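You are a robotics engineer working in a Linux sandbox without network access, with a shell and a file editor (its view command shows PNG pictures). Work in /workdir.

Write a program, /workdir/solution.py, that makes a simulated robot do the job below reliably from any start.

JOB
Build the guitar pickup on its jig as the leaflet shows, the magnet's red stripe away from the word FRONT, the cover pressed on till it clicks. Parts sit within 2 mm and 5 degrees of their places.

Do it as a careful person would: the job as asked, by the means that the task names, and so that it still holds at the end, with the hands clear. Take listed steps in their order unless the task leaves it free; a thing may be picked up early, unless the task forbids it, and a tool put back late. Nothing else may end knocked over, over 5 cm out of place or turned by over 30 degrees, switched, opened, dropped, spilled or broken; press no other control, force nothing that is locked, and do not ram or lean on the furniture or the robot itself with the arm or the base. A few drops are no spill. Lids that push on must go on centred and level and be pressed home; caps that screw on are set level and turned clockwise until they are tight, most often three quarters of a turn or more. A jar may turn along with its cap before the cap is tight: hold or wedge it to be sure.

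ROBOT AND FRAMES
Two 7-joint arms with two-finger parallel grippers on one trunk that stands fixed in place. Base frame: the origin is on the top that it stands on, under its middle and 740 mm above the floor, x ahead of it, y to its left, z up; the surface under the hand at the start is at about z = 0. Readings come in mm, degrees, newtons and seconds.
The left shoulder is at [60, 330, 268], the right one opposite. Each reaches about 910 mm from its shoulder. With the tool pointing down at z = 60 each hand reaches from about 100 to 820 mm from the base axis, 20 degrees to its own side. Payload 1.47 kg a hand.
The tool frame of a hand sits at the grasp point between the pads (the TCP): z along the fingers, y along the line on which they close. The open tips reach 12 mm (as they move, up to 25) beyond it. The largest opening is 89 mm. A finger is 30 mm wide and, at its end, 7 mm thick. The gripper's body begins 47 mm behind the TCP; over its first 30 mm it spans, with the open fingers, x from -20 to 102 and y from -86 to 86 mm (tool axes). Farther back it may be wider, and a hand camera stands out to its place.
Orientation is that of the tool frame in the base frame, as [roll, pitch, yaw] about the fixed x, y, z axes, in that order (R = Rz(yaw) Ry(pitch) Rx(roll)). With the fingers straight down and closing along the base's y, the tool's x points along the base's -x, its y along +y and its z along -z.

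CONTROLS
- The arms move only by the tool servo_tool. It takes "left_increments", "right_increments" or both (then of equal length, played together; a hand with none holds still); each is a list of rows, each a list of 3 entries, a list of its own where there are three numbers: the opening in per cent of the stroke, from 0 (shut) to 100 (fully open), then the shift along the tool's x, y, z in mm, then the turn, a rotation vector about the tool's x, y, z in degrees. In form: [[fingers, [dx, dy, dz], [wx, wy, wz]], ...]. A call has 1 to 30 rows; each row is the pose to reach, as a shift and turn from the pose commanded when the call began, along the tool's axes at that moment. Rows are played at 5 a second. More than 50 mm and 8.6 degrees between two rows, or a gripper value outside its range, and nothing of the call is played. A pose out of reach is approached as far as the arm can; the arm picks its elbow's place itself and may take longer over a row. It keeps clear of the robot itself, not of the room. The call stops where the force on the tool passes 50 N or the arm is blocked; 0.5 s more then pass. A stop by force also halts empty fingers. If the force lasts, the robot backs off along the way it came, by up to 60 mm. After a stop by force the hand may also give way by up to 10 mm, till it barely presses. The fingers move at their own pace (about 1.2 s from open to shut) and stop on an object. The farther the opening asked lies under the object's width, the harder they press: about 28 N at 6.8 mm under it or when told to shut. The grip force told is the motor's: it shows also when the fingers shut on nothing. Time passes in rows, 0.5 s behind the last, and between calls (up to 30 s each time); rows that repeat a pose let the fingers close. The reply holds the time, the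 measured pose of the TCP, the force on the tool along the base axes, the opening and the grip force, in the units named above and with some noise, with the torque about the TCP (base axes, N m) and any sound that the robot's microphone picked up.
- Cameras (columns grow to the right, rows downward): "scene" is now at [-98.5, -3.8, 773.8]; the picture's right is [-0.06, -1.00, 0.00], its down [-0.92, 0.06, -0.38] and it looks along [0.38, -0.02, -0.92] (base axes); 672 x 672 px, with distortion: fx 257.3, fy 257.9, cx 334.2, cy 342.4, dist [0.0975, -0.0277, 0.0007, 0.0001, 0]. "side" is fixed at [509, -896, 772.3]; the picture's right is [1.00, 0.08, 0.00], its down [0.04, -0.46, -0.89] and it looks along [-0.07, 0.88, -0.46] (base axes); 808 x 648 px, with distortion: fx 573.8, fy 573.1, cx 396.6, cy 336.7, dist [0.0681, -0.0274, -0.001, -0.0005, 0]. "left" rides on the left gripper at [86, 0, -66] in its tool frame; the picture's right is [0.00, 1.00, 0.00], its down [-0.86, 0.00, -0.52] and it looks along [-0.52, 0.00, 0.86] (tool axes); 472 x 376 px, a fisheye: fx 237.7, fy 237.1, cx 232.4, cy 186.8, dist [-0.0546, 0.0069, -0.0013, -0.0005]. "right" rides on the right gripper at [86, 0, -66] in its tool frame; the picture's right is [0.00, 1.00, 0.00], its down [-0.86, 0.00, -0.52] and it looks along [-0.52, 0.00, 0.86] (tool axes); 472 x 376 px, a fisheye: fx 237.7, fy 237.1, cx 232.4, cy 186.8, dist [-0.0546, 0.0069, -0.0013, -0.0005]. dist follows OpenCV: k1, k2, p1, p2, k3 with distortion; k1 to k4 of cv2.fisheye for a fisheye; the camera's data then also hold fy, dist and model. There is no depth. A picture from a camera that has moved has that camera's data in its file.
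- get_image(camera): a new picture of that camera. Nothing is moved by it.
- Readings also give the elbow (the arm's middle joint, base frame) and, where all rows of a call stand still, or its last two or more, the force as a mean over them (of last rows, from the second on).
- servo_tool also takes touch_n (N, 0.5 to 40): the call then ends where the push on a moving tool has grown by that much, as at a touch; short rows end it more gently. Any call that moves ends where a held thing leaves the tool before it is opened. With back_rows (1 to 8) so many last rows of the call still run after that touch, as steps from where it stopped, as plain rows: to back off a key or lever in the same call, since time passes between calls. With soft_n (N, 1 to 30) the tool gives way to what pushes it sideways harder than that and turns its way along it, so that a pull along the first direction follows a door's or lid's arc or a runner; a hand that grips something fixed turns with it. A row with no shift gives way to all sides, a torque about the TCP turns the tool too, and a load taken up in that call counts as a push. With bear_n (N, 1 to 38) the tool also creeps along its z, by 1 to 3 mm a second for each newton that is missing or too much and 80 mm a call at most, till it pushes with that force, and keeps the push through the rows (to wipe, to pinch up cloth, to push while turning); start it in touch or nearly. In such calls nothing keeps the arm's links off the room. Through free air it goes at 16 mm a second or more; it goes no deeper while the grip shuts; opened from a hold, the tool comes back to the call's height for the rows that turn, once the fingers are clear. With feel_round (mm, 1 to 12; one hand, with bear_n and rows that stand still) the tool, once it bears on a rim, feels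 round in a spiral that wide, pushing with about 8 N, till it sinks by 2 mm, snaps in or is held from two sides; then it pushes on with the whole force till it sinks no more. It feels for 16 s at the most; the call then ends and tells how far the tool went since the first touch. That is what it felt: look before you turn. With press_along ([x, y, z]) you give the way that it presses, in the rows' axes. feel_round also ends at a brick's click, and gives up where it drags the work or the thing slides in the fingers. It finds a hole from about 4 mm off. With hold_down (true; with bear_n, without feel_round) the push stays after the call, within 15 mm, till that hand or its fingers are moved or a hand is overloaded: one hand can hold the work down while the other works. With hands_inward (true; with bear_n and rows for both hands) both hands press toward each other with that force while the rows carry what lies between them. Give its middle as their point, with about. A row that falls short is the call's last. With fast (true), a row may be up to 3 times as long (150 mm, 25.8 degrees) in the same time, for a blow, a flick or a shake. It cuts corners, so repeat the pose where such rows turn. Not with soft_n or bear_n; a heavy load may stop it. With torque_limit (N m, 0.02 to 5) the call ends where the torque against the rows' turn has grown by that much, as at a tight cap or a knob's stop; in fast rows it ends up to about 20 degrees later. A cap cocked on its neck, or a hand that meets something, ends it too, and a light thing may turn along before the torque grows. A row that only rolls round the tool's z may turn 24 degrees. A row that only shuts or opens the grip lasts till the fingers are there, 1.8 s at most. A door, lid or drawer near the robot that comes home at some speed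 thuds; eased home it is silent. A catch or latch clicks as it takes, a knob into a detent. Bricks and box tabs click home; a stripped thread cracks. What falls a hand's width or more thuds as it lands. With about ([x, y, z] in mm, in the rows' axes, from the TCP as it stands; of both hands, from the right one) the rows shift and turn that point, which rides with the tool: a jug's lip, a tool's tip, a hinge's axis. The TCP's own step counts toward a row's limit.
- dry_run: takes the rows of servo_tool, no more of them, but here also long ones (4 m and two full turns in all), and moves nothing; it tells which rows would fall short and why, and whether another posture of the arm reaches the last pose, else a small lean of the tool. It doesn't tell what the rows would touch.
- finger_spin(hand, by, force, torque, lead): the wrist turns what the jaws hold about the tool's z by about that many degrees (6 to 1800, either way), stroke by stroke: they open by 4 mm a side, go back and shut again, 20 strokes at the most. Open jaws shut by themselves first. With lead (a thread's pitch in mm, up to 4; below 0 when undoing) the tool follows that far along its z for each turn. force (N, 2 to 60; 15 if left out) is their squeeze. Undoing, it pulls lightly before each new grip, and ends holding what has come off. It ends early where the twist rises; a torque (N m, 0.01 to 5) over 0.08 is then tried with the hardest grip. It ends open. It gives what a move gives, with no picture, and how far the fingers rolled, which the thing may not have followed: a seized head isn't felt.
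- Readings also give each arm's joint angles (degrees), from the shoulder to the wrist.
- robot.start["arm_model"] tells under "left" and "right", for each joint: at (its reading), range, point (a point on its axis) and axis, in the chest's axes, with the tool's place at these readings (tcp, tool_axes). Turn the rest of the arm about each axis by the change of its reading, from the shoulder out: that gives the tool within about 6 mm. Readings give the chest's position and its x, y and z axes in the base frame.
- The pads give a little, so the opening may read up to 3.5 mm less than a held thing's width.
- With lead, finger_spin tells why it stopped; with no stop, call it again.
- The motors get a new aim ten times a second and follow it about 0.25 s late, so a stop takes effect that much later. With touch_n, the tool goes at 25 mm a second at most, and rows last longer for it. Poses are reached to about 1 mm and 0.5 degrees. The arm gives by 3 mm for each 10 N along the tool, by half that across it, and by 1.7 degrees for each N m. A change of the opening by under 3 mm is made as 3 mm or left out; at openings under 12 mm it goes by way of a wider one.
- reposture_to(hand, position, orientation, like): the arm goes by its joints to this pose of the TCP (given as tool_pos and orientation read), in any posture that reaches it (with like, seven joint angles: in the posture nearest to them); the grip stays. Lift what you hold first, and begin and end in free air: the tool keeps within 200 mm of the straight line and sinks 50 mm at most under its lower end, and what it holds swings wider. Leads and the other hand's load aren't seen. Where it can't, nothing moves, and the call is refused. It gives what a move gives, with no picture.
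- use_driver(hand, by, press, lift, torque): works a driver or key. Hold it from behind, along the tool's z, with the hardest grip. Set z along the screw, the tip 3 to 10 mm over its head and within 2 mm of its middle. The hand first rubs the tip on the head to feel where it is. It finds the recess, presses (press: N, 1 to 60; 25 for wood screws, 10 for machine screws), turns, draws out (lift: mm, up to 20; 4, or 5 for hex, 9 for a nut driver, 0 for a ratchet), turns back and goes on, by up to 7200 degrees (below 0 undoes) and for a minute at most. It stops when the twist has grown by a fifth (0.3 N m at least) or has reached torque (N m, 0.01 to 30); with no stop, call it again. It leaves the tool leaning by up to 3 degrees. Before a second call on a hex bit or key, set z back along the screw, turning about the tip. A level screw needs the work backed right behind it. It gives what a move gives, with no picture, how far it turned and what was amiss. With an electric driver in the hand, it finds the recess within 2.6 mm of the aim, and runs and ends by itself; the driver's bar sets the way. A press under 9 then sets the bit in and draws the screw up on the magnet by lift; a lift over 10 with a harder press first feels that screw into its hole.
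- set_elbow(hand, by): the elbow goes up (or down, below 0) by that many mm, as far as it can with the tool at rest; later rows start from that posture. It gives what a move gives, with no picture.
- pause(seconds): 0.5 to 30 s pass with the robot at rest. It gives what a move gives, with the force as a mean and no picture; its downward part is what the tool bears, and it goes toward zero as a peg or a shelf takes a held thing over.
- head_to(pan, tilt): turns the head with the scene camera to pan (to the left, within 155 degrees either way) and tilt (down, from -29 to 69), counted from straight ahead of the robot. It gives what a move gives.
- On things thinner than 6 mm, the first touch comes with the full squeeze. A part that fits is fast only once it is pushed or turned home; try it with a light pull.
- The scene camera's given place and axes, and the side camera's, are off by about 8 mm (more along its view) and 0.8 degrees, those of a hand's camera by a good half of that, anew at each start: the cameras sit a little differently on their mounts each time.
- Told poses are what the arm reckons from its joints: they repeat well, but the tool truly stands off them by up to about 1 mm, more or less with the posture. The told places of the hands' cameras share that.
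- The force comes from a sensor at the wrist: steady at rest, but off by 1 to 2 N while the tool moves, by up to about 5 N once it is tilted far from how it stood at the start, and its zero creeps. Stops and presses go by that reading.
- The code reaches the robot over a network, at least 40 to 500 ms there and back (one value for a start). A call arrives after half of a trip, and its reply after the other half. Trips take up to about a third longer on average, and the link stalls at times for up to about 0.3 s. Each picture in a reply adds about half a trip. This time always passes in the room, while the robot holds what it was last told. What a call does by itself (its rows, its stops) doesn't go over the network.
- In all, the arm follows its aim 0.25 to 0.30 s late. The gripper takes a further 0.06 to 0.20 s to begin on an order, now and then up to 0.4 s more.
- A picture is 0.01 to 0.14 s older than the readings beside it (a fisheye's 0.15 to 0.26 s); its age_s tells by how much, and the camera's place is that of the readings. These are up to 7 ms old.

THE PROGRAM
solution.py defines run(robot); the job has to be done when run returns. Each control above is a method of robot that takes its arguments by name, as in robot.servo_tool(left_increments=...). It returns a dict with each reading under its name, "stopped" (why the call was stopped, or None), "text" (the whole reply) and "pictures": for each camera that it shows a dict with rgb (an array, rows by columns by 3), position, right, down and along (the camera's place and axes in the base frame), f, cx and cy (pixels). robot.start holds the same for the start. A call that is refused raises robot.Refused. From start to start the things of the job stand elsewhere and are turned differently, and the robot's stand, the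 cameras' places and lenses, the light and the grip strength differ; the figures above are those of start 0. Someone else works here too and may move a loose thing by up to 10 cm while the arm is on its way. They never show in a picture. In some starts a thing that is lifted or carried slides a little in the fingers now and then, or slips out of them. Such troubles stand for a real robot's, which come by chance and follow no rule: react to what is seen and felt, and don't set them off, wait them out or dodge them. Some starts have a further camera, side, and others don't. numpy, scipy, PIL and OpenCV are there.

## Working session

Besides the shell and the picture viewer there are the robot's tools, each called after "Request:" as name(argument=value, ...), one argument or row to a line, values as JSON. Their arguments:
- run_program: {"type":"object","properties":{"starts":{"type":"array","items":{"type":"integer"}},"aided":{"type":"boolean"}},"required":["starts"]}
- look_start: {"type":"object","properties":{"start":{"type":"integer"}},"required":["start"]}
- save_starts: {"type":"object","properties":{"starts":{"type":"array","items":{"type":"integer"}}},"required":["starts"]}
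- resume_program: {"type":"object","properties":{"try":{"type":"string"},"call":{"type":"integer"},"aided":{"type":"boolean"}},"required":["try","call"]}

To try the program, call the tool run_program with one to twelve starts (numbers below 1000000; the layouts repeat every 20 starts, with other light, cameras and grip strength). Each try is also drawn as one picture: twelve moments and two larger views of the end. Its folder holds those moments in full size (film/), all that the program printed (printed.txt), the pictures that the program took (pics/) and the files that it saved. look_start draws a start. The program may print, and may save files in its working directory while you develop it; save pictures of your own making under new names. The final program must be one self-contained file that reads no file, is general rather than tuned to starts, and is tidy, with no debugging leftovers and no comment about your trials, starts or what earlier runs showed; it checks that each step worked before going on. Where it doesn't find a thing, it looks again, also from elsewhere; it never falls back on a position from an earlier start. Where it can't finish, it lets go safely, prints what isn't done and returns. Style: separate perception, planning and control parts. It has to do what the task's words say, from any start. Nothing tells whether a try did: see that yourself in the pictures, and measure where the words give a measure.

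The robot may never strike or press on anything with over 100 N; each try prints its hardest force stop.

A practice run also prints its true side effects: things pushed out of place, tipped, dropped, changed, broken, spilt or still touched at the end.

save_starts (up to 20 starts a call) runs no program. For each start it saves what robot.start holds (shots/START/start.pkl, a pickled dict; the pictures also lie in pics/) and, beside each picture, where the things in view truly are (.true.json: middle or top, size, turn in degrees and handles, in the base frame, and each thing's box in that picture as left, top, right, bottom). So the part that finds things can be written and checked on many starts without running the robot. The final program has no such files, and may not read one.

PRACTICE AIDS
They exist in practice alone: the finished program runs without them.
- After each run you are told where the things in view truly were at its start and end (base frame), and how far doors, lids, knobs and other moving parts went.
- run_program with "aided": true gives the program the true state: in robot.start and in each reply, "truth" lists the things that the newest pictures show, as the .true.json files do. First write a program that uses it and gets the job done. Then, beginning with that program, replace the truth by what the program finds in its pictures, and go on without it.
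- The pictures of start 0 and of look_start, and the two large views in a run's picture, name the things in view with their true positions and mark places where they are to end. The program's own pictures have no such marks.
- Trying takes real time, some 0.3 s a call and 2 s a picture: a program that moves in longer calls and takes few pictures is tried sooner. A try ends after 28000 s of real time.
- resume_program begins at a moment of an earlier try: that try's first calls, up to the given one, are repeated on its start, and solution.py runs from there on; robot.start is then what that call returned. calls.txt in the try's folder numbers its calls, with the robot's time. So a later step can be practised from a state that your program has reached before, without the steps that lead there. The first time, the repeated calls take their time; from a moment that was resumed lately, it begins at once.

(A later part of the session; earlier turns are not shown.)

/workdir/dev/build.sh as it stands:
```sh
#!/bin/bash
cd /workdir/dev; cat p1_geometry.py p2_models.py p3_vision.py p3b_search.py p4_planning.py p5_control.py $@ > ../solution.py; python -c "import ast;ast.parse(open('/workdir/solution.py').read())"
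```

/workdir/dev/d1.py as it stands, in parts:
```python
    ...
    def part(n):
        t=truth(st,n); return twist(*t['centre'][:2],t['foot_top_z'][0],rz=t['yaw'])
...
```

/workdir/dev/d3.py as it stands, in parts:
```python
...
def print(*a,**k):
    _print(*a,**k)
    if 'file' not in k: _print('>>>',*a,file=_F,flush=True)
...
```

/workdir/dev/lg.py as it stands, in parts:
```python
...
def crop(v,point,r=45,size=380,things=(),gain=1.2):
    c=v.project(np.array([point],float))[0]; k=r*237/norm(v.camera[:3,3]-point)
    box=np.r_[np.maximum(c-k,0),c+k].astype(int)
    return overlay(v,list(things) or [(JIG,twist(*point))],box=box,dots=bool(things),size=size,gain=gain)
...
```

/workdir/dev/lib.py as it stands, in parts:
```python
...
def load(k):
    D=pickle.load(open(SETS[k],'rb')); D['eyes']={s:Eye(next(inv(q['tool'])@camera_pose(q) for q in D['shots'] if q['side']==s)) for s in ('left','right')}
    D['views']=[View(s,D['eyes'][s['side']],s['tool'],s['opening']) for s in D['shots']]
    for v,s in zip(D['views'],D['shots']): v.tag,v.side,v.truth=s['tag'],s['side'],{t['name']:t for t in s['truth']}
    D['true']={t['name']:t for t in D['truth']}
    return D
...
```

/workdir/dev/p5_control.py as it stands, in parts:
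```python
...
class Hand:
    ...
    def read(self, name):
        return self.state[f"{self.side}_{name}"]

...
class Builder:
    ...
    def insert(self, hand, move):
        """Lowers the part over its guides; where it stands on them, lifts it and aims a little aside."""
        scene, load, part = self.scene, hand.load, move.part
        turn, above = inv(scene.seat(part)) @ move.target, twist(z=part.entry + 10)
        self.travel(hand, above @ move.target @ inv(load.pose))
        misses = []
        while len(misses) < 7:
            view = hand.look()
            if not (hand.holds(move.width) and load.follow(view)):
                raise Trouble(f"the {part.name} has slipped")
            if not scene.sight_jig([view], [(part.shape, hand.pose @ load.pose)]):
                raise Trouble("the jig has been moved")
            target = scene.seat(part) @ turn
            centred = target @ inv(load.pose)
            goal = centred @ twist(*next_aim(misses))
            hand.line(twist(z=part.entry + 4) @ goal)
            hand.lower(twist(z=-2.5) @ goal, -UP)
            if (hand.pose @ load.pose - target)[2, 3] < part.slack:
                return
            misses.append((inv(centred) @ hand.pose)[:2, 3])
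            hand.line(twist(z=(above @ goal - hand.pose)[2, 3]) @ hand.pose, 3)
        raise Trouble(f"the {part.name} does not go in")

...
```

```bash
cd /workdir/dev && cat rb.py && cat w2.py | head -40 && cat d3.py && ls ../runs/052_start336/pics | grep png | tr '\n' ' '
```

```text
# rebuilds views + scene from the pictures of an unlogged run
exec(open('/workdir/dev/lg.py').read())
import json
from PIL import Image
def rebuild(run,upto=200,zs=(9,9)):
    d=glob.glob(f'/workdir/runs/{run}*')[0]+'/pics/'
    def pic(f):
        j=json.load(open(f[:-3]+'json')); j['rgb']=np.array(Image.open(f).convert('RGB')); return j
    mount=frame(Rotation.from_matrix(np.column_stack([[0,1,0],[-0.856,0,-0.517],[-0.517,0,0.856]])).as_matrix(),CAMERA)
    eyes={s:Eye(mount.copy()) for s in ('left','right')}
    V={}
    for f in sorted(glob.glob(d+'*.png')):
        n,s=os.path.basename(f)[:-4].split('_')
        if 0<int(n)<=upto and s in eyes:
            p=pic(f); v=View(p,eyes[s],camera_pose(p)@inv(mount),FULL_OPENING); v.side=s; v.id=int(n); V[int(n)]=v
    L=list(V.values()); over=L[:2]
    S=Scene(); S.jig=find_jig(over)
    for v in over: v.balance(board_grey(v,S.jig))
    S.sight_room(over); wide=[]
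    for k,o in enumerate(over):
        vs=[o]+L[2+6*k:8+6*k]
        told=calibrate(twist(z=zs[k]-9)@S.jig,vs)
        if k==0: S.jig=twist(*told[:2,3],BOARD_TOP,rz=heading(told))
        o.eye.shift=twist(*(S.jig-told)[:3,3]); wide+=[v for v in vs if v.tool[2,3]>150]
    S.sight_room(wide)
    for part in (MAGNET,COVER,CREAM,BASEPLATE,BLACK): S.seek(part,wide)
    return V,S
ARMS={'left':Arm([60,330]),'right':Arm([60,-330])}
exec(open('/workdir/dev/rb.py').read())
V,S=rebuild('044_start319',430)
print('board before',S.board[:2,3].round(1),round(heading(S.board),1))
j=twist(306.7,-13.7,9,rz=-83.2)
b=find_board([V[226],V[230],V[423],V[426]],j); print('board after',b[:2,3].round(1),round(heading(b),1), [round(agreement(BOARD,b,V[n],[(JIG,j)]),2) for n in (226,230,423)])
b=refine(BOARD,S.board,[V[226],V[230],V[423],V[426]],[30,30,.01,.01,.01,5],(12,8,5,3,2),[(JIG,j)]); print('board after',b[:2,3].round(1),round(heading(b),1), [round(agreement(BOARD,b,V[n],[(JIG,j)]),2) for n in (226,230,423)])
for n in (100,106,116): V[n].hand=hand_shape(31)
S.measure(BASEPLATE,[V[82],V[87]])
L=Load(BASEPLATE,S.loose[BASEPLATE],V[100]); f=lambda p:np.r_[p[:3,3],Rotation.from_matrix(p[:3,:3]).as_euler('xyz',degrees=True)].round(1)
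print(f(L.pose))
for n in (106,116):
    print(n,L.follow(V[n]),f(L.pose),'lowest',apply(V[n].tool@L.pose,BASEPLATE.shape.points)[:,2].min().round(1))

# ---- development logging
import warnings; warnings.filterwarnings('ignore',message='Gimbal')
import pickle, time as _time, traceback as _tb
np.set_printoptions(suppress=True, precision=2, linewidth=220)
_LOG=dict(shots=[]); _T0=_time.time(); _N=[0]; _STATE=[None]
def _show(T): return np.round(np.r_[T[:3,3],Rotation.from_matrix(T[:3,:3]).as_euler('xyz',degrees=True)],1)
_F=open('log.txt','w')
def _p(*a): print(f'[{_N[0]} {_time.time()-_T0:.0f}s]',*a,flush=True,file=_F)
_print=print
def print(*a,**k):
    _print(*a,**k)
    if 'file' not in k: _print('>>>',*a,file=_F,flush=True)
def _wrap(cls,name,after=None,before=None):
    f=getattr(cls,name)
    def g(*a,**k):
        if before: before(*a,**k)
        r=f(*a,**k)
        if after: after(r,*a,**k)
        return r
    setattr(cls,name,g)
_NAMES={'baseplate':'pickup baseplate','magnet':'bar magnet','black bobbin':'black coil bobbin','cream bobbin':'cream coil bobbin','cover':'pickup cover'}
def _tr(part):
    for t in (_STATE[0] or []):
        if t['name']==_NAMES[part.name]: return f"true {t['centre']} y{t['yaw']} t{t['tilt']}"
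    return ''
def _played(r,h,poses,**k):
    _N[0]+=1
    if r and 'touch_n' not in k or h.state.get('heard'): _p('  play',h.side,'stopped',r,'heard',h.state.get('heard'),_show(h.pose),h.force)
    elif r: _p('  touch',h.side,_show(h.pose),h.force)
    if 'bear_n' in k: _p('  bear',k,_show(h.pose),h.force)
_wrap(Hand,'play',_played)
class _Robot:
    def __init__(self,r): self.r=r; self.text=''
    def __getattr__(self,n): return getattr(self.r,n)
    def dry_run(self,**k):
        try: o=self.r.dry_run(**k); self.text=o['text']; return o
        except self.r.Refused as e: self.text='REFUSED '+str(e); raise
def _dry(r,h,way,then=()):
    _N[0]+=1
    if not r: _p('  dry run fails',h.side,len(way),np.round(way[0]),np.round(way[-1]),np.round(h.read('joint angles')),h.robot.text.replace('hand would fall short',''))
_wrap(Hand,'can_follow',_dry)
def _look(self):
    o=self.robot.get_image(camera=self.side); p=o['pictures'][self.side]; _N[0]+=1; _STATE[0]=o.get('truth')
    v=View(p,self.eye,self.told,self.opening); v.id=len(_LOG['shots'])
    _LOG['shots'].append(dict(p,side=self.side,tool=self.told,opening=self.opening,truth=o.get('truth'),call=_N[0]))
    return v
Hand.look=_look
def _leaf(s): return (s.room[0][1]@twist(rx=LEAFLET_SLOPE),2*s.room[0][0].bounds[1,0]-30) if s.room else None
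def _ids(views): return [v.id for v in views]
def _pose(s,p): return (_show(s.pose(p)),) if p in s.loose or p in s.fitted else ()
_wrap(Scene,'seek',lambda r,s,p,v,n=None:_p('seek',p.name,r,_ids(v),*_pose(s,p),_tr(p)))
_wrap(Scene,'measure',lambda r,s,p,v:_p('measure',p.name,r,_ids(v),*_pose(s,p),[round(s.shows(p,s.pose(p),w),2) for w in v],_tr(p)))
_wrap(Scene,'confirm',lambda r,s,p,v:_p('confirm',p.name,r,v.id,*_pose(s,p),round(s.shows(p,s.pose(p),v),2),_tr(p)))
_wrap(Scene,'missing',lambda r,s,v:r and _p('missing',[p.name for p in r],v.id))
_wrap(Scene,'audit',lambda r,s,v:_p('audit',_ids(v),[p.name for p in s.fitted],[(p.name[:3],[round(s.shows(p,s.pose(p),w),2) for w in v]) for p in PARTS if p in s.fitted or s.on_jig(p)]))
_wrap(Scene,'sight_jig',lambda r,s,v,o=():_p('  jig',_ids(v),_show(s.jig),r,round(float(np.mean([agreement(JIG,s.jig,w,[*s.things()[1:],*o]) for w in v])),2)))
_wrap(Scene,'sight_room',lambda r,s,v:_p('room',_show(s.jig),_show(s.board),s.room and (_show(_leaf(s)[0]),_leaf(s)[1])))
def _seated(r,s,p,v):
    seat=s.seat(p); o=s.things(p); pose=refine(p.shape,seat,v,[2,2,2,3,3,3],(4,3,2,2,1.5),o)
    _p('offset',p.name,r is not None,_ids(v),untwist(inv(seat)@pose),[round(s.shows(p,pose,w),2) for w in v],np.array([colouring(w,p.shape,pose,pose[None],o)[0] for w in v]),_tr(p))
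_wrap(Scene,'offset',_seated)
_wrap(Load,'__init__',lambda r,l,p,pose,v:_p('  load',v.id,_show(l.pose),'unbound',_show(l.unbound),'prior',_show(inv(v.tool)@pose),round(l.fit(v,l.SIDEWAYS,(1.5,))[0],2)))
_wrap(Load,'follow',lambda r,l,v:_p('  follow',r,v.id,_show(l.pose),'unbound',_show(l.fit(v,l.ANY_WAY,(3,2,1.5))[1]),'side',_show(l.fit(v,l.SIDEWAYS,(3,2,1.5))[1]),round(l.fit(v,l.SIDEWAYS,(3,2,1.5))[0],2),_tr(l.part)))
_wrap(Builder,'calibrate',lambda r,b,h,o:_p('calibrated',h.side,_show(h.eye.mount),untwist(h.eye.shift)[:3],h.eye.grey))
_wrap(Builder,'start_move',lambda r,b,p:_p('MOVE',r[0].side,r[1].move.part.name,'fit' if r[1].move.fits else 'LAY',_show(r[1].move.tool),r[1].opening,'cost',round(r[1].cost),'at',_show(r[1].poses[1]),'to',_show(r[1].move.target)))
_wrap(Hand,'untangle',lambda r,h:_p('UNTANGLED',h.side,_show(h.pose),np.round(h.read('joint angles'))),lambda h:_p('UNTANGLE',h.side,_show(h.pose),np.round(h.read('joint angles'))))
_wrap(Builder,'find',None,lambda b,p,n:_p('find',p.name,n))
_wrap(Builder,'release',None,lambda b,h,o:_p('  release',_show(h.pose@h.load.pose) if h.load else None,h.opening,h.read('gripper_force')))
_wrap(Hand,'lower',lambda r,h,g,d,l=3:_p('  lower',r,untwist(inv(g)@h.pose),h.force,h.opening))
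def run(robot):
    b=Builder(_Robot(robot))
    try: b.build()
    except Exception: print(_tb.format_exc())
    _LOG['eyes']={h.side:(h.eye.mount,h.eye.shift,h.eye.grey) for h in b.hands}
    _LOG['scene']=dict(jig=b.scene.jig,board=b.scene.board,leaflet=_leaf(b.scene),fitted={p.name:v for p,v in b.scene.fitted.items()},loose={p.name:v for p,v in b.scene.loose.items()})
    pickle.dump(_LOG,open('log.pkl','wb')); _p('END t',b.lead.state['t'])
_LIMIT=[2200]
def _clock(b,p):
    if max(h.state['t'] for h in b.hands)>_LIMIT[0]: raise RuntimeError('dev time limit')
_wrap(Builder,'advance',None,_clock)
_wrap(Scene,'doubt',None,lambda s,p:_p('DOUBT',p.name))
000_left.png 000_right.png 000_scene.png 000_side.png 007_right.png 008_left.png 022_right.png 025_right.png 029_right.png 033_right.png 036_right.png 040_right.png 056_left.png 059_left.png 063_left.png 066_left.png 070_left.png 073_left.png 077_left.png 085_right.png 091_right.png 098_right.png 117_right.png 120_right.png 126_right.png 133_right.png 138_right.png 157_right.png 160_right.png 166_left.png 169_left.png 175_left.png 182_left.png 188_left.png 201_left.png 213_left.png 225_left.png 236_left.png 248_left.png 261_left.png 290_left.png 294_left.png 297_left.png 300_left.png 306_left.png 313_left.png 319_left.png 337_left.png 340_left.png 343_left.png 347_left.png 352_left.png 358_left.png 364_left.png 379_left.png 383_left.png 386_left.png 389_left.png 394_left.png 401_left.png 406_left.png 424_left.png 427_left.png 430_left.png 433_left.png 439_left.png 445_left.png 450_left.png 472_left.png 475_left.png 492_left.png 495_left.png 
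```

```bash
cd /workdir/dev && cat > x1.py <<'E'
import sys,numpy as np
from PIL import Image,ImageDraw
run=sys.argv[1]; ids=sys.argv[2].split(','); box=eval(sys.argv[3]) if len(sys.argv)>3 else (132,130,332,330); z=int(sys.argv[4]) if len(sys.argv)>4 else 2
import glob
ims=[]
for i in ids:
    f=glob.glob(f'/workdir/runs/{run}*/pics/{int(i):03d}_*.png')[0]
    im=Image.open(f).convert('RGB').crop(box); im=im.resize((im.width*z,im.height*z),Image.BICUBIC); ImageDraw.Draw(im).text((4,4),i,fill='yellow'); ims.append(im)
c=min(4,len(ims)); r=(len(ims)+c-1)//c; w,h=ims[0].size
M=Image.new('RGB',(c*w,r*h))
for k,im in enumerate(ims): M.paste(im,(k%c*w,k//c*h))
M.save('/tmp/m.png')
E
python x1.py 052_start336 175,182,188,201,225,261,306,313 "(142,100,322,280)"
```

```text
(no output)
```

View /tmp/m.png

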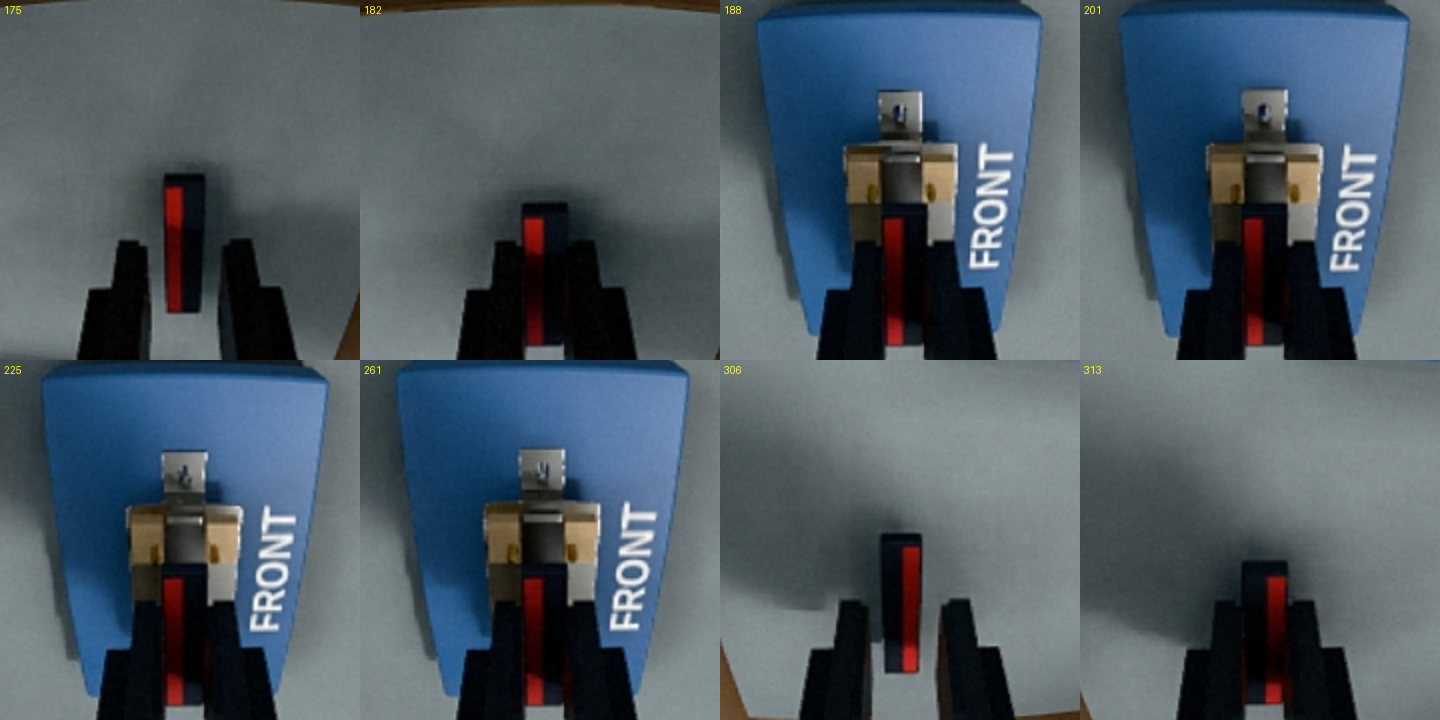

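```bash
cd /workdir/dev && ./build.sh d3.py && echo built
```

```text
built
```

Request:
run_program(
  starts=[334,336],
  aided=true,
)

```text
start 334: the program ran to its end; ended at 581 s after 361 calls; force stops 0; side effects: none; picture: runs/053_start334/film.png
truly, at the start (base frame, mm): pickup baseplate middle [87.0, 71.0, 16.0], turned 22.0 degrees; bar magnet middle [240.0, 180.0, 20.0], turned 90.0 degrees; black coil bobbin middle [355.0, -38.0, 6.0], turned -110.0 degrees; cream coil bobbin middle [145.0, -133.0, 15.0], turned -107.0 degrees; pickup cover middle [193.0, -100.0, 19.0], turned -90.0 degrees; guitar pickup leaflet middle [493.0, -16.0, 133.0], turned -89.0 degrees; drum pad set volume knob middle [711.0, -220.0, 84.0], turned to 0.0 degrees (shut 0.0, open 270.0); pickup jig middle [195.0, 40.0, 22.0], turned -90.0 degrees; pickup work board middle [195.0, 40.0, 9.0], turned -90.0 degrees; yellow pedal lead middle [214.0, -423.0, 4.0]
truly, at the end (base frame, mm): pickup baseplate middle [195.0, 40.0, 38.0], turned -90.0 degrees; bar magnet middle [195.0, 40.0, 39.0], turned -90.0 degrees; black coil bobbin middle [187.0, 40.0, 47.0], turned 90.0 degrees; cream coil bobbin middle [203.0, 40.0, 47.0], turned 90.0 degrees; pickup cover middle [195.0, 40.0, 45.0], turned -90.0 degrees; yellow pedal lead middle [214.0, -423.0, 4.0]; green pedal lead middle [214.0, -507.0, 4.0]; blue pedal lead middle [214.0, 503.0, 4.0]; yellow patch plug middle [105.0, -402.0, 7.0], turned -90.0 degrees; yellow patch plug middle [105.0, -444.0, 7.0], turned -90.0 degrees; red pedal lead middle [214.0, 587.0, 4.0]; green patch plug middle [105.0, -486.0, 7.0], turned -90.0 degrees; blue patch plug middle [105.0, 482.0, 7.0], turned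 -90.0 degrees; green patch plug middle [105.0, -528.0, 7.0], turned -90.0 degrees; blue patch plug middle [105.0, 524.0, 7.0], turned -90.0 degrees; red patch plug middle [105.0, 566.0, 7.0], turned -90.0 degrees
truly, parts that move: drum pad set volume knob turns from 0 (shut) to 270 (open) degrees: 0 at the start, 0 to 0 on the way, 0 at the end
The pickup is built, and its cover has clicked.

start 336: the program ran to its end; ended at 684 s after 452 calls; force stops 0; side effects: none; picture: runs/053_start336/film.png
truly, at the start (base frame, mm): pickup baseplate middle [161.0, 232.0, 11.0], turned 63.0 degrees; bar magnet middle [340.0, 180.0, 20.0], turned 90.0 degrees; black coil bobbin middle [454.0, -50.0, 6.0], turned -133.0 degrees; cream coil bobbin middle [157.0, -154.0, 6.0], turned 118.0 degrees; pickup cover middle [285.0, -153.0, 19.0], turned 6.0 degrees; pickup jig middle [295.0, 40.0, 22.0], turned -90.0 degrees; pickup work board middle [295.0, 40.0, 9.0], turned -90.0 degrees; guitar pickup leaflet middle [604.0, -11.0, 133.0], turned -91.0 degrees; yellow pedal lead middle [314.0, -423.0, 4.0]; yellow patch plug middle [205.0, -402.0, 7.0], turned -90.0 degrees; yellow patch plug middle [205.0, -444.0, 7.0], turned -90.0 degrees; green pedal lead middle [314.0, -507.0, 4.0]
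truly, at the end (base frame, mm): pickup baseplate middle [295.0, 40.0, 38.0], turned 90.0 degrees; bar magnet middle [295.0, 40.0, 39.0], turned -90.0 degrees; black coil bobbin middle [287.0, 40.0, 47.0], turned -90.0 degrees; cream coil bobbin middle [303.0, 40.0, 47.0], turned -90.0 degrees; pickup cover middle [295.0, 40.0, 45.0], turned -90.0 degrees; yellow pedal lead middle [314.0, -423.0, 4.0]; yellow patch plug middle [205.0, -402.0, 7.0], turned -90.0 degrees; yellow patch plug middle [205.0, -444.0, 7.0], turned -90.0 degrees; green pedal lead middle [314.0, -507.0, 4.0]; blue pedal lead middle [314.0, 503.0, 4.0]; green patch plug middle [205.0, -486.0, 7.0], turned -90.0 degrees; blue patch plug middle [205.0, 482.0, 7.0], turned -90.0 degrees; green patch plug middle [205.0, -528.0, 7.0], turned -90.0 degrees; blue patch plug middle [205.0, 524.0, 7.0], turned -90.0 degrees; red patch plug middle [205.0, 566.0, 7.0], turned -90.0 degrees; red pedal lead middle [314.0, 587.0, 4.0]
truly, parts that move: drum pad set volume knob turns from 0 (shut) to 270 (open) degrees: 0 at the start, 0 to 0 on the way, 0 at the end
Trying again: the magnet does not go in.
The pickup is built, and its cover has clicked.
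```

```bash
cd /workdir/dev && ./build.sh && awk '/measure baseplate/{f=1} f' ../runs/053_start336/log.txt | grep -v "dry run" | cut -c1-260 | head -75
```

```text
[68 77s] measure baseplate True [14, 15] [161.1 233.4   0.   -0.   -0.   62.3] [0.77, 0.8] true [161.0, 232.0, 11.0] y63.0 t3
[72 83s] MOVE right baseplate LAY [ -0.   -0.7  28.  180.  -20.   90. ] 68 cost 69 at [161.7 233.1  28.  180.  -20.  152.3] to [241.6 177.3   9.   -0.   -0.   89.5]
[73 83s] confirm baseplate True 16 [160.8 232.9   0.   -0.    0.   61.9] 0.73 true [161.0, 232.0, 11.0] y63.0 t3
[77 86s]   lower False [ 0.16 -0.4  -0.22 -0.04 -0.1   0.12] [0.2 0.  0.2] 67.7
[79 87s]   load 17 [ -9.1   0.2  26.8 158.8   0.2  89.6] unbound [ -9.1   0.1  26.6 157.7   0.   89.8] prior [ -9.    0.3  26.8 159.7   0.2  89.8] 0.86
[89 96s]   lower True [ 1.18 -0.05 -4.54  0.12  0.18 -0.42] [-0.3 -2.1  4.9] 59.9
[89 96s]   release [242.1 177.3   9.7   0.2  -0.   89.9] 59.9 27.6
[98 106s] measure baseplate True [18, 19] [242.6 176.8   9.    0.    0.  -90.3] [0.8, 0.82] true [242.0, 175.0, 20.0] y90.0 t0
[102 109s] MOVE right baseplate fit [  0.    0.   29.2 180.    0.  180. ] 39.9 cost 0 at [242.6 176.8  38.2 180.   -0.   89.7] to [295.6  41.2  27.    0.    0.  -90.9]
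[103 110s] confirm baseplate True 20 [242.7 177.    9.    0.   -0.  -90.2] 0.84 true [242.0, 175.0, 20.0] y90.0 t0
[107 111s]   lower False [-0.15 -0.02  0.46  0.    0.2   0.  ] [0.  0.2 0.5] 39.6
[109 113s]   load 21 [  -0.8    0.2   28.8 -179.9    0.4 -179.7] unbound [   0.2    0.4   27.8 -178.7    0.1 -179.9] prior [   0.1    0.1   28.8 -180.     0.1  180. ] 0.8
[114 118s]   follow True 22 [  -0.8    0.2   28.8 -179.9    0.4 -179.7] unbound [  -0.1    0.4   28.1 -178.8    0.2 -179.6] side [  -0.8    0.2   28.8 -179.7    0.5 -179.7] 0.8 true [295.0, 41.0, 57.0] y90.0 t1
[114 118s]   jig [22] [295.9  41.4   9.    0.    0.  -90.8] True 0.86
[124 123s]   lower True [-0.25 -0.09 -2.3   0.47 -0.34 -0.26] [-0.4 -3.7  3.6] 31.7
[124 123s]   release [295.6  41.   26.8  -0.5  -0.3 -90.6] 31.7 27.5
[133 129s]   jig [23, 24] [295.3  41.7   9.    0.    0.  -90.9] True 0.85
[133 129s] offset baseplate True [23, 24] [-0.96  0.34  1.39  0.78  0.53 -0.05] [0.92, 0.86] [0.59 0.57] true [295.0, 40.0, 38.0] y90.0 t0
[141 139s] measure magnet True [25, 26] [341.2 182.   16.9  -0.   -0.   90.2] [1.0, 1.0] true [340.0, 180.0, 20.0] y90.0 t0
[145 142s] MOVE left magnet fit [  0.    0.   26.5 180.    0.    0. ] 18.3 cost 9 at [341.2 182.   43.4 180.   -0.   90.2] to [295.2  42.2  36.3   0.    0.  -91.1]
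[146 143s] confirm magnet True 27 [341.1 181.4  16.9  -0.   -0.   89.8] 0.89 true [340.0, 180.0, 20.0] y90.0 t0
[150 145s]   lower False [-0.35  0.39 -0.43 -0.1  -0.2  -0.1 ] [ 0.  -0.2 -0.1] 18.0
[152 147s]   load 28 [   0.     0.2   25.9 -179.9    0.1    0.1] unbound [   0.1    0.2   25.8 -179.9    0.1    0. ] prior [   0.2   -0.3   25.9 -179.9    0.2    0.1] 0.94
[158 153s]   follow True 29 [   0.     0.2   25.9 -179.9    0.1    0.1] unbound [   0.1    0.1   25.7 -180.     0.2    0.1] side [  -0.     0.1   25.9 -179.9    0.1    0.1] 0.95 true [294.0, 41.0, 61.0] y-91.0 t1
[158 153s]   jig [29] [296.1  41.8   9.    0.    0.  -89.8] True 0.95
[167 157s]   lower True [ 0.3  -0.63 -7.7  -0.1   0.12  0.45] [-1.7  1.6  5.6] 10.8
[169 159s]   follow True 30 [   0.     0.2   25.9 -179.9    0.1    0.1] unbound [   0.1    0.1   25.8 -179.9    0.2    0.1] side [  -0.     0.1   25.9 -179.9    0.1    0. ] 0.95 true [296.0, 40.0, 60.0] y-90.0 t1
[169 159s]   jig [30] [296.3  41.5   9.    0.    0.  -89.8] True 0.93
[178 164s]   lower True [ 0.02 -0.88 -7.4  -0.2  -0.08 -0.13] [-0.7  0.9  3.2] 10.8
[180 166s]   follow True 31 [   0.     0.2   25.9 -179.9    0.1    0.1] unbound [   0.1    0.1   25.7 -179.9    0.2    0.1] side [  -0.     0.1   25.9 -179.9    0.1    0.1] 0.95 true [295.0, 41.0, 60.0] y-90.0 t0
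[180 166s]   jig [31] [296.2  41.5   9.    0.    0.  -89.8] True 0.98
[190 172s]   lower True [ 0.16 -0.18 -7.6  -0.1   0.12 -0.08] [-1.7  3.2  9.5] 10.8
[192 174s]   follow True 32 [   0.     0.2   25.9 -179.9    0.1    0.1] unbound [   0.1    0.1   25.8 -180.     0.1    0.1] side [  -0.     0.1   25.9 -179.9    0.1    0.1] 0.94 true [295.0, 40.0, 58.0] y-90.0 t1
[192 174s]   jig [32] [296.3  41.4   9.    0.    0.  -89.8] True 0.97
[202 179s]   lower True [-0.06  0.38 -7.49 -0.1  -0.18 -0.18] [-0.9  1.6  6. ] 10.8
[204 181s]   follow True 33 [   0.     0.2   25.9 -179.9    0.1    0.1] unbound [   0.1    0.1   25.7 -179.9    0.2    0.1] side [  -0.     0.1   25.9 -179.9    0.1    0.1] 0.95 true [295.0, 41.0, 59.0] y-90.0 t1
[204 181s]   jig [33] [296.1  41.3   9.    0.    0.  -89.9] True 0.97
[214 186s]   lower True [ 0.37 -0.62 -7.7  -0.    0.22  0.12] [1.1 0.5 4.7] 10.8
[216 188s]   follow True 34 [   0.     0.2   25.9 -179.9    0.1    0.1] unbound [   0.1    0.1   25.7 -179.9    0.2    0. ] side [  -0.     0.1   25.9 -179.9    0.1    0. ] 0.97 true [295.0, 38.0, 60.0] y-90.0 t0
[216 188s]   jig [34] [296.5  41.6   9.    0.    0.  -89.9] True 0.95
[226 194s]   lower True [ 0.51 -0.05 -7.29  0.1  -0.28 -0.28] [-1.   0.6  8.6] 10.8
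[228 196s]   follow True 35 [   0.     0.2   25.9 -179.9    0.1    0.1] unbound [   0.1    0.1   25.8 -179.9    0.2    0. ] side [  -0.     0.1   25.9 -179.9    0.1    0. ] 0.92 true [296.0, 42.0, 58.0] y-90.0 t0
[228 196s]   jig [35] [296.3  41.7   9.    0.    0.  -89.8] True 0.93
[237 201s]   lower True [ 0.32 -0.29 -7.9   0.2  -0.18 -0.27] [ 1.2 -0.2  3.4] 10.8
[249 210s]   lower True [-0.3   0.54 -3.8  -0.1   0.02 -0.32] [-0.1  1.4  5.8] 10.8
[249 210s]   release [341.8 181.7  16.7  -0.1  -0.   90.5] 10.8 23.2
>>> Trying again: the magnet does not go in.
[258 220s] measure magnet True [36, 37] [341.4 181.8  16.9  -0.    0.   90.4] [0.98, 1.0] true [341.0, 180.0, 20.0] y91.0 t0
[264 224s]   jig [38, 39] [296.   41.5   9.    0.    0.  -90.1] True 0.92
[264 224s] audit [38, 39] ['baseplate'] [('bas', [0.55, 0.89])]
[269 226s] MOVE left magnet fit [  0.    0.   26.5 180.    0.  180. ] 18.3 cost 20 at [ 341.4  181.8   43.4 -180.    -0.   -89.6] to [296.   42.1  36.3   0.    0.  -90.3]
[270 227s] confirm magnet True 40 [341.4 182.6  16.9  -0.    0.   90.8] 0.84 true [341.0, 180.0, 20.0] y91.0 t0
[274 229s]   lower False [-0.53 -0.   -0.33 -0.   -0.1   0.06] [ 0.4 -0.4  0. ] 18.4
[276 230s]   load 41 [   0.6    0.2   26.8  180.     0.2 -179.9] unbound [   0.8    0.2   26.4  179.9    0.5 -179.9] prior [   0.6   -0.1   26.8 -180.    -0.2  179.9] 0.86
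[282 237s]   follow True 42 [   0.6    0.2   26.8  180.     0.2 -179.9] unbound [  0.9   0.1  26.5 180.    0.6 180. ] side [  0.6   0.1  26.8 180.    0.4 180. ] 0.76 true [295.0, 41.0, 62.0] y-90.0 t1
[282 237s]   jig [42] [296.1  41.3   9.    0.    0.  -89.9] True 0.97
[292 242s]   lower True [-0.63  0.37 -6.3   0.    0.14  0.04] [-0.8  2.1  5.3] 10.8
[292 242s]   release [296.5  41.3  40.1  -0.    0.1 -90.1] 10.8 20.8
[301 249s]   jig [43, 44] [296.   41.3   9.    0.    0.  -90. ] True 0.89
[301 249s] offset magnet True [43, 44] [ 0.84  0.39  0.56  0.17  1.68 -0.27] [0.97, 0.89] [0.25 0.17] true [295.0, 40.0, 39.0] y-90.0 t0
[307 261s] measure black bobbin True [45, 46] [454.7 -49.   -0.   -0.   -0.   47. ] [0.86, 0.96] true [454.0, -50.0, 6.0] y-133.0 t0
[311 265s] MOVE left black bobbin fit [  0.    0.   24.2 180.    0.  -90. ] 66 cost 0 at [ 454.7  -49.    24.2 -180.    -0.   -43. ] to [288.1  41.9  41.2  -0.   -0.   89.8]
[312 266s] confirm black bobbin True 47 [454.8 -48.7  -0.   -0.   -0.   47. ] 0.85 true [454.0, -50.0, 6.0] y-133.0 t0
[316 268s]   lower False [ 0.22 -0.11  0.4  -0.1   0.   -0.14] [ 0.5 -0.6  0.2] 66.1
[318 269s]   load 48 [   0.1   -0.5   24.  -179.8   -0.1  -90.1] unbound [   0.5   -0.3   23.6 -179.8   -0.5  -90.6] prior [   0.2   -0.5   24.  -179.9   -0.1  -90.1] 0.77
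[323 275s]   follow True 49 [  -0.4    0.1   24.4 -179.4    0.2  -89.6] unbound [  -0.2    0.2   24.2 -179.2    0.3  -89.7] side [  -0.4    0.2   24.4 -179.3    0.2  -89.7] 0.85 true [287.0, 40.0, 63.0] y-90.0 t1
[323 275s]   jig [49] [295.9  40.6   9.    0.    0.  -89.9] True 0.97
[332 281s]   lower True [-0.02 -0.04 -2.96  0.12 -0.24 -0.16] [-0.4  0.8  3.7] 57.6
[332 281s]   release [287.8  41.2  41.7   0.2  -0.1  90.1] 57.6 27.0
[341 286s]   jig [50, 51] [296.2  41.6   9.    0.    0.  -90. ] True 0.92
[341 287s] offset black bobbin True [50, 51] [0.73 0.72 0.85 1.56 0.13 0.79] [0.82, 0.83] [0.45 0.51] true [288.0, 40.0, 47.0] y-89.0 t0
[347 302s] measure cream bobbin True [52, 53] [ 156.9 -152.4   -0.    -0.     0.   118.1] [0.92, 0.87] true [157.0, -154.0, 6.0] y118.0 t0
[352 307s] MOVE left cream bobbin fit [  0.    5.   24.2 180.    0.   90. ] 66 cost 21 at [ 152.5 -154.7   24.2 -180.     0.  -151.9] to [304.1  42.1  41.2   0.    0.  -90.2]
[353 307s] confirm cream bobbin True 54 [ 157.2 -152.2   -0.     0.     0.   117.9] 0.85 true [157.0, -154.0, 6.0] y118.0 t0
[357 309s]   lower False [-0.02 -0.56 -0.3   0.1  -0.4   0.3 ] [ 0.8 -0.4  0. ] 65.5
```

```bash
cd /workdir/dev && cat > x2.py <<'E'
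import glob,re,numpy as np
rows=[]
num=lambda s:[float(x) for x in re.findall(r'-?\d+\.?\d*',s)]
for f in sorted(glob.glob('/workdir/runs/0[3-5]*/log.txt')):
    L=open(f).read().split('\n'); i=0
    while i<len(L):
        if 'MOVE' in L[i] and 'magnet fit' in L[i]:
            nom=num(L[i].split('fit')[1].split(']')[0])[2]; side=L[i].split()[3]
            j=i+1; lz=None; stops=[]; res='?'; foll=False
            while j<len(L) and 'MOVE' not in L[j]:
                l=L[j]
                if ' load ' in l: lz=num(l.split('[')[2])[2]
                if 'follow True' in l: lz=num(l.split('[')[2])[2]; foll=True
                elif 'lower' in l and foll:
                    v=num(l.split('[')[2].split(']')[0]); fz=num(l.split('[')[3].split(']')[0])[2]
                    stops.append((round(-v[2]-2.5,1),round(-v[2]-2.5+lz+36.3,1),fz)); foll=False
                if 'offset magnet' in l: res='ok' if 'True' in l else 'none'; res+=' '+l.split('[')[3].split(']')[0]; break
                if '>>>' in l: res=l[18:50]; break
                j+=1
            if stops: rows.append((f.split('/')[3],side,nom,lz,stops,res))
        i+=1
print(len(rows))
one=[r for r in rows if len(r[4])==1]
print('single',len(one),'load z',np.percentile([r[3] for r in rows],[0,10,50,90,100]))
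print('height',np.percentile([r[4][0][0] for r in one],[0,10,50,90,100]),'tool',np.percentile([r[4][0][1] for r in one],[0,10,25,50,75,90,100]))
for r in rows:
    if len(r[4])>1: print(r[0],r[1],r[2],r[3],[s[:2] for s in r[4]],r[5][:3])
print('tool z singles',sorted(r[4][0][1] for r in one))
E
python x2.py
```

```text
94
single 87 load z [25.5  26.1  26.6  27.24 29.2 ]
height [-1.5   3.16  3.9   4.4   4.6 ] tool [61.7 66.5 66.7 66.8 66.9 67.  67.4]
033_start40 left 26.5 29.2 [(9.4, 74.9), (9.5, 75.0), (9.5, 75.0), (9.3, 74.8), (9.6, 75.1), (9.6, 75.1), (9.7, 75.2)] the
040_start72 right 26.5 25.5 [(4.8, 66.6), (4.8, 66.6), (4.9, 66.7), (4.9, 66.7), (5.0, 66.8), (4.9, 66.7), (4.7, 66.5)] the
042_start111 left 26.5 26.0 [(4.7, 67.0), (4.7, 67.0), (4.4, 66.7)] ok 
042_start203 left 26.5 26.0 [(4.7, 67.0), (4.6, 66.9)] ok 
047_start218 left 26.5 26.0 [(4.7, 67.0), (4.6, 66.9)] ok 
048_start226 left 26.5 25.6 [(4.8, 66.7), (4.9, 66.8), (5.1, 67.0), (4.7, 66.6), (5.1, 67.0), (5.2, 67.1), (4.8, 66.7)] the
053_start336 left 26.5 25.9 [(5.2, 67.4), (4.9, 67.1), (5.1, 67.3), (5.0, 67.2), (5.2, 67.4), (4.8, 67.0), (5.4, 67.6)] the
tool z singles [61.7, 66.2, 66.5, 66.5, 66.5, 66.5, 66.5, 66.5, 66.5, 66.5, 66.6, 66.6, 66.6, 66.6, 66.6, 66.6, 66.6, 66.6, 66.6, 66.6, 66.7, 66.7, 66.7, 66.7, 66.7, 66.7, 66.7, 66.7, 66.7, 66.7, 66.7, 66.7, 66.7, 66.8, 66.8, 66.8, 66.8, 66.8, 66.8, 66.8, 66.8, 66.8, 66.8, 66.8, 66.8, 66.8, 66.8, 66.8, 66.8, 66.8, 66.8, 66.8, 66.8, 66.8, 66.8, 66.8, 66.8, 66.9, 66.9, 66.9, 66.9, 66.9, 66.9, 66.9, 66.9, 66.9, 66.9, 66.9, 66.9, 66.9, 67.0, 67.0, 67.0, 67.0, 67.0, 67.0, 67.0, 67.0, 67.0, 67.0, 67.0, 67.0, 67.0, 67.1, 67.1, 67.2, 67.4]
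```

```bash
cd /workdir/dev && grep get_image ../runs/052_start334/calls.txt | awk '{printf "%s ", $1}'; echo; cat > ../solution.py <<'E'
def run(robot):
    s = robot.start
    for h in ("left", "right"):
        print(h, s[h + "_tool_pos"], s[h + "_force"], s[h + "_gripper_width"])
E
```

```text
5 6 17 20 23 26 29 32 44 47 50 53 56 59 62 69 78 84 104 107 112 118 125 128 131 134 139 146 151 167 170 173 176 185 191 197 208 220 232 243 254 266 293 296 299 302 308 314 320 337 340 345 348 353 359 364 379 384 389 392 397 403 409 427 430 433 436 441 447 452 474 477 492 495 
```

Request:
resume_program(
  try="052_start334",
  call=206,
  aided=true,
)

```text
start 334: the program ran to its end; ended at 340 s after 0 calls; force stops 0; side effects: pu plate is still touched; pu magnet is still touched; picture: runs/054_start334/film.png
truly, at the start (base frame, mm): pickup baseplate middle [87.0, 71.0, 16.0], turned 22.0 degrees; bar magnet middle [240.0, 180.0, 20.0], turned 90.0 degrees; black coil bobbin middle [355.0, -38.0, 6.0], turned -110.0 degrees; cream coil bobbin middle [145.0, -133.0, 15.0], turned -107.0 degrees; pickup cover middle [193.0, -100.0, 19.0], turned -90.0 degrees; guitar pickup leaflet middle [493.0, -16.0, 133.0], turned -89.0 degrees; drum pad set volume knob middle [711.0, -220.0, 84.0], turned to 0.0 degrees (shut 0.0, open 270.0); pickup jig middle [195.0, 40.0, 22.0], turned -90.0 degrees; pickup work board middle [195.0, 40.0, 9.0], turned -90.0 degrees; yellow pedal lead middle [214.0, -423.0, 4.0]
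truly, at the end (base frame, mm): pickup baseplate middle [195.0, 40.0, 38.0], turned -90.0 degrees; bar magnet middle [195.0, 40.0, 44.0], turned -89.0 degrees; black coil bobbin middle [355.0, -38.0, 6.0], turned -110.0 degrees; cream coil bobbin middle [145.0, -133.0, 14.0], turned -107.0 degrees; pickup cover middle [193.0, -100.0, 18.0], turned -90.0 degrees; pickup jig middle [195.0, 40.0, 22.0], turned -90.0 degrees; pickup work board middle [195.0, 40.0, 8.0], turned -90.0 degrees; yellow pedal lead middle [214.0, -423.0, 4.0]; guitar pickup leaflet middle [493.0, -16.0, 133.0], turned -89.0 degrees; green pedal lead middle [214.0, -507.0, 4.0]; yellow patch plug middle [105.0, -402.0, 7.0], turned -90.0 degrees; yellow patch plug middle [105.0, -444.0, 7.0], turned -90.0 degrees; green patch plug middle [105.0, -486.0, 7.0], turned -90.0 degrees; green patch plug middle [105.0, -528.0, 7.0], turned -90.0 degrees
truly, parts that move: drum pad set volume knob turns from 0 (shut) to 270 (open) degrees: 0 at the start, 0 to 0 on the way, 0 at the end
left [195.2, 39.5, 66.9] [-1.9, -0.3, 4.3] 10.7
right [300.1, -419.7, 279.7] [0.2, 0.0, 0.2] 88.8
```

```bash
cd /workdir/dev && python - <<'E'
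s=open('p5_control.py').read()
old='''        """Lowers the part over its guides; where it stands on them, lifts it and aims a little aside."""
'''
new='''        """Lowers the part over its guides; where it stands on them, lifts it and aims a little aside.

        The fingers may land on the guides themselves, so it is also enough that the tool has come as low as planned.
        """
'''
assert old in s; s=s.replace(old,new)
old='''            if (hand.pose @ load.pose - target)[2, 3] < part.slack:
'''
new='''            if min((hand.pose @ held - target)[2, 3] for held in (load.pose, inv(move.tool))) < part.slack:
'''
assert old in s; s=s.replace(old,new)
open('p5_control.py','w').write(s)
E
./build.sh && awk 'length>120' ../solution.py | wc -l && cp ../solution.py final_v6.py && diff final_v5.py final_v6.py; ./build.sh d3.py; cat sm.py | head -30
```

```text
0
1708c1708,1711
<         """Lowers the part over its guides; where it stands on them, lifts it and aims a little aside."""
---
>         """Lowers the part over its guides; where it stands on them, lifts it and aims a little aside.
> 
>         The fingers may land on the guides themselves, so it is also enough that the tool has come as low as planned.
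>         """
1724c1727
<             if (hand.pose @ load.pose - target)[2, 3] < part.slack:
---
>             if min((hand.pose @ held - target)[2, 3] for held in (load.pose, inv(move.tool))) < part.slack:
import sys,glob,re
import numpy as np
def arrs(l): return [np.array(a.replace(',',' ').split(),float) for a in re.findall(r'\[([-\d\s.,e+]+)\]',l[l.index(']')+1:])]
for f in sorted(glob.glob(f'/workdir/runs/{sys.argv[1]}*/log.txt')):
    L=open(f).read().split('\n'); out=[]; part=''; last=None; moves=[]; offs=[]
    for l in L:
        if not l: continue
        show=l.startswith('>>>') and 'is built' not in l or not l.startswith(('[','>>>'))
        if 'MOVE' in l: part=l.split()[4]; moves.append(l.split()[3][0]+':'+part[:3]+('*' if 'LAY' in l else ''))
        if ' load ' in l: last=arrs(l)[0]
        if ' follow ' in l:
            a=arrs(l)[0]; show=show or 'False' in l or (abs(a-last)>0.01).any()
            if show: l=l+f' was {last}'
            last=a
        if ' lower True' in l and arrs(l)[0][2]<(-6.6 if part=='magnet' else -5.5): show=True
        if ' play ' in l and 'heard snap' not in l: show=True
        if re.search(r'(seek|measure|confirm|offset) [a-z ]+ False|missing|find ',l): show=True
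        if ' offset ' in l and 'magnet' in l: offs.append(str(arrs(l)[1][[0,2,4]]))
        if show: out.append('    '+re.sub(r'\s+',' ',l)[:int(sys.argv[2]) if len(sys.argv)>2 else 200])
    print(f.split('/')[3],'OK' if any('is built' in l for l in L) else 'FAIL',' '.join(moves),'mag',*offs,'dry',sum('dry run' in l for l in L),'bear',sum(' bear ' in l for l in L),L[-2][:32])
    if out: print('\n'.join(out[:int(sys.argv[3]) if len(sys.argv)>3 else 14]))
```

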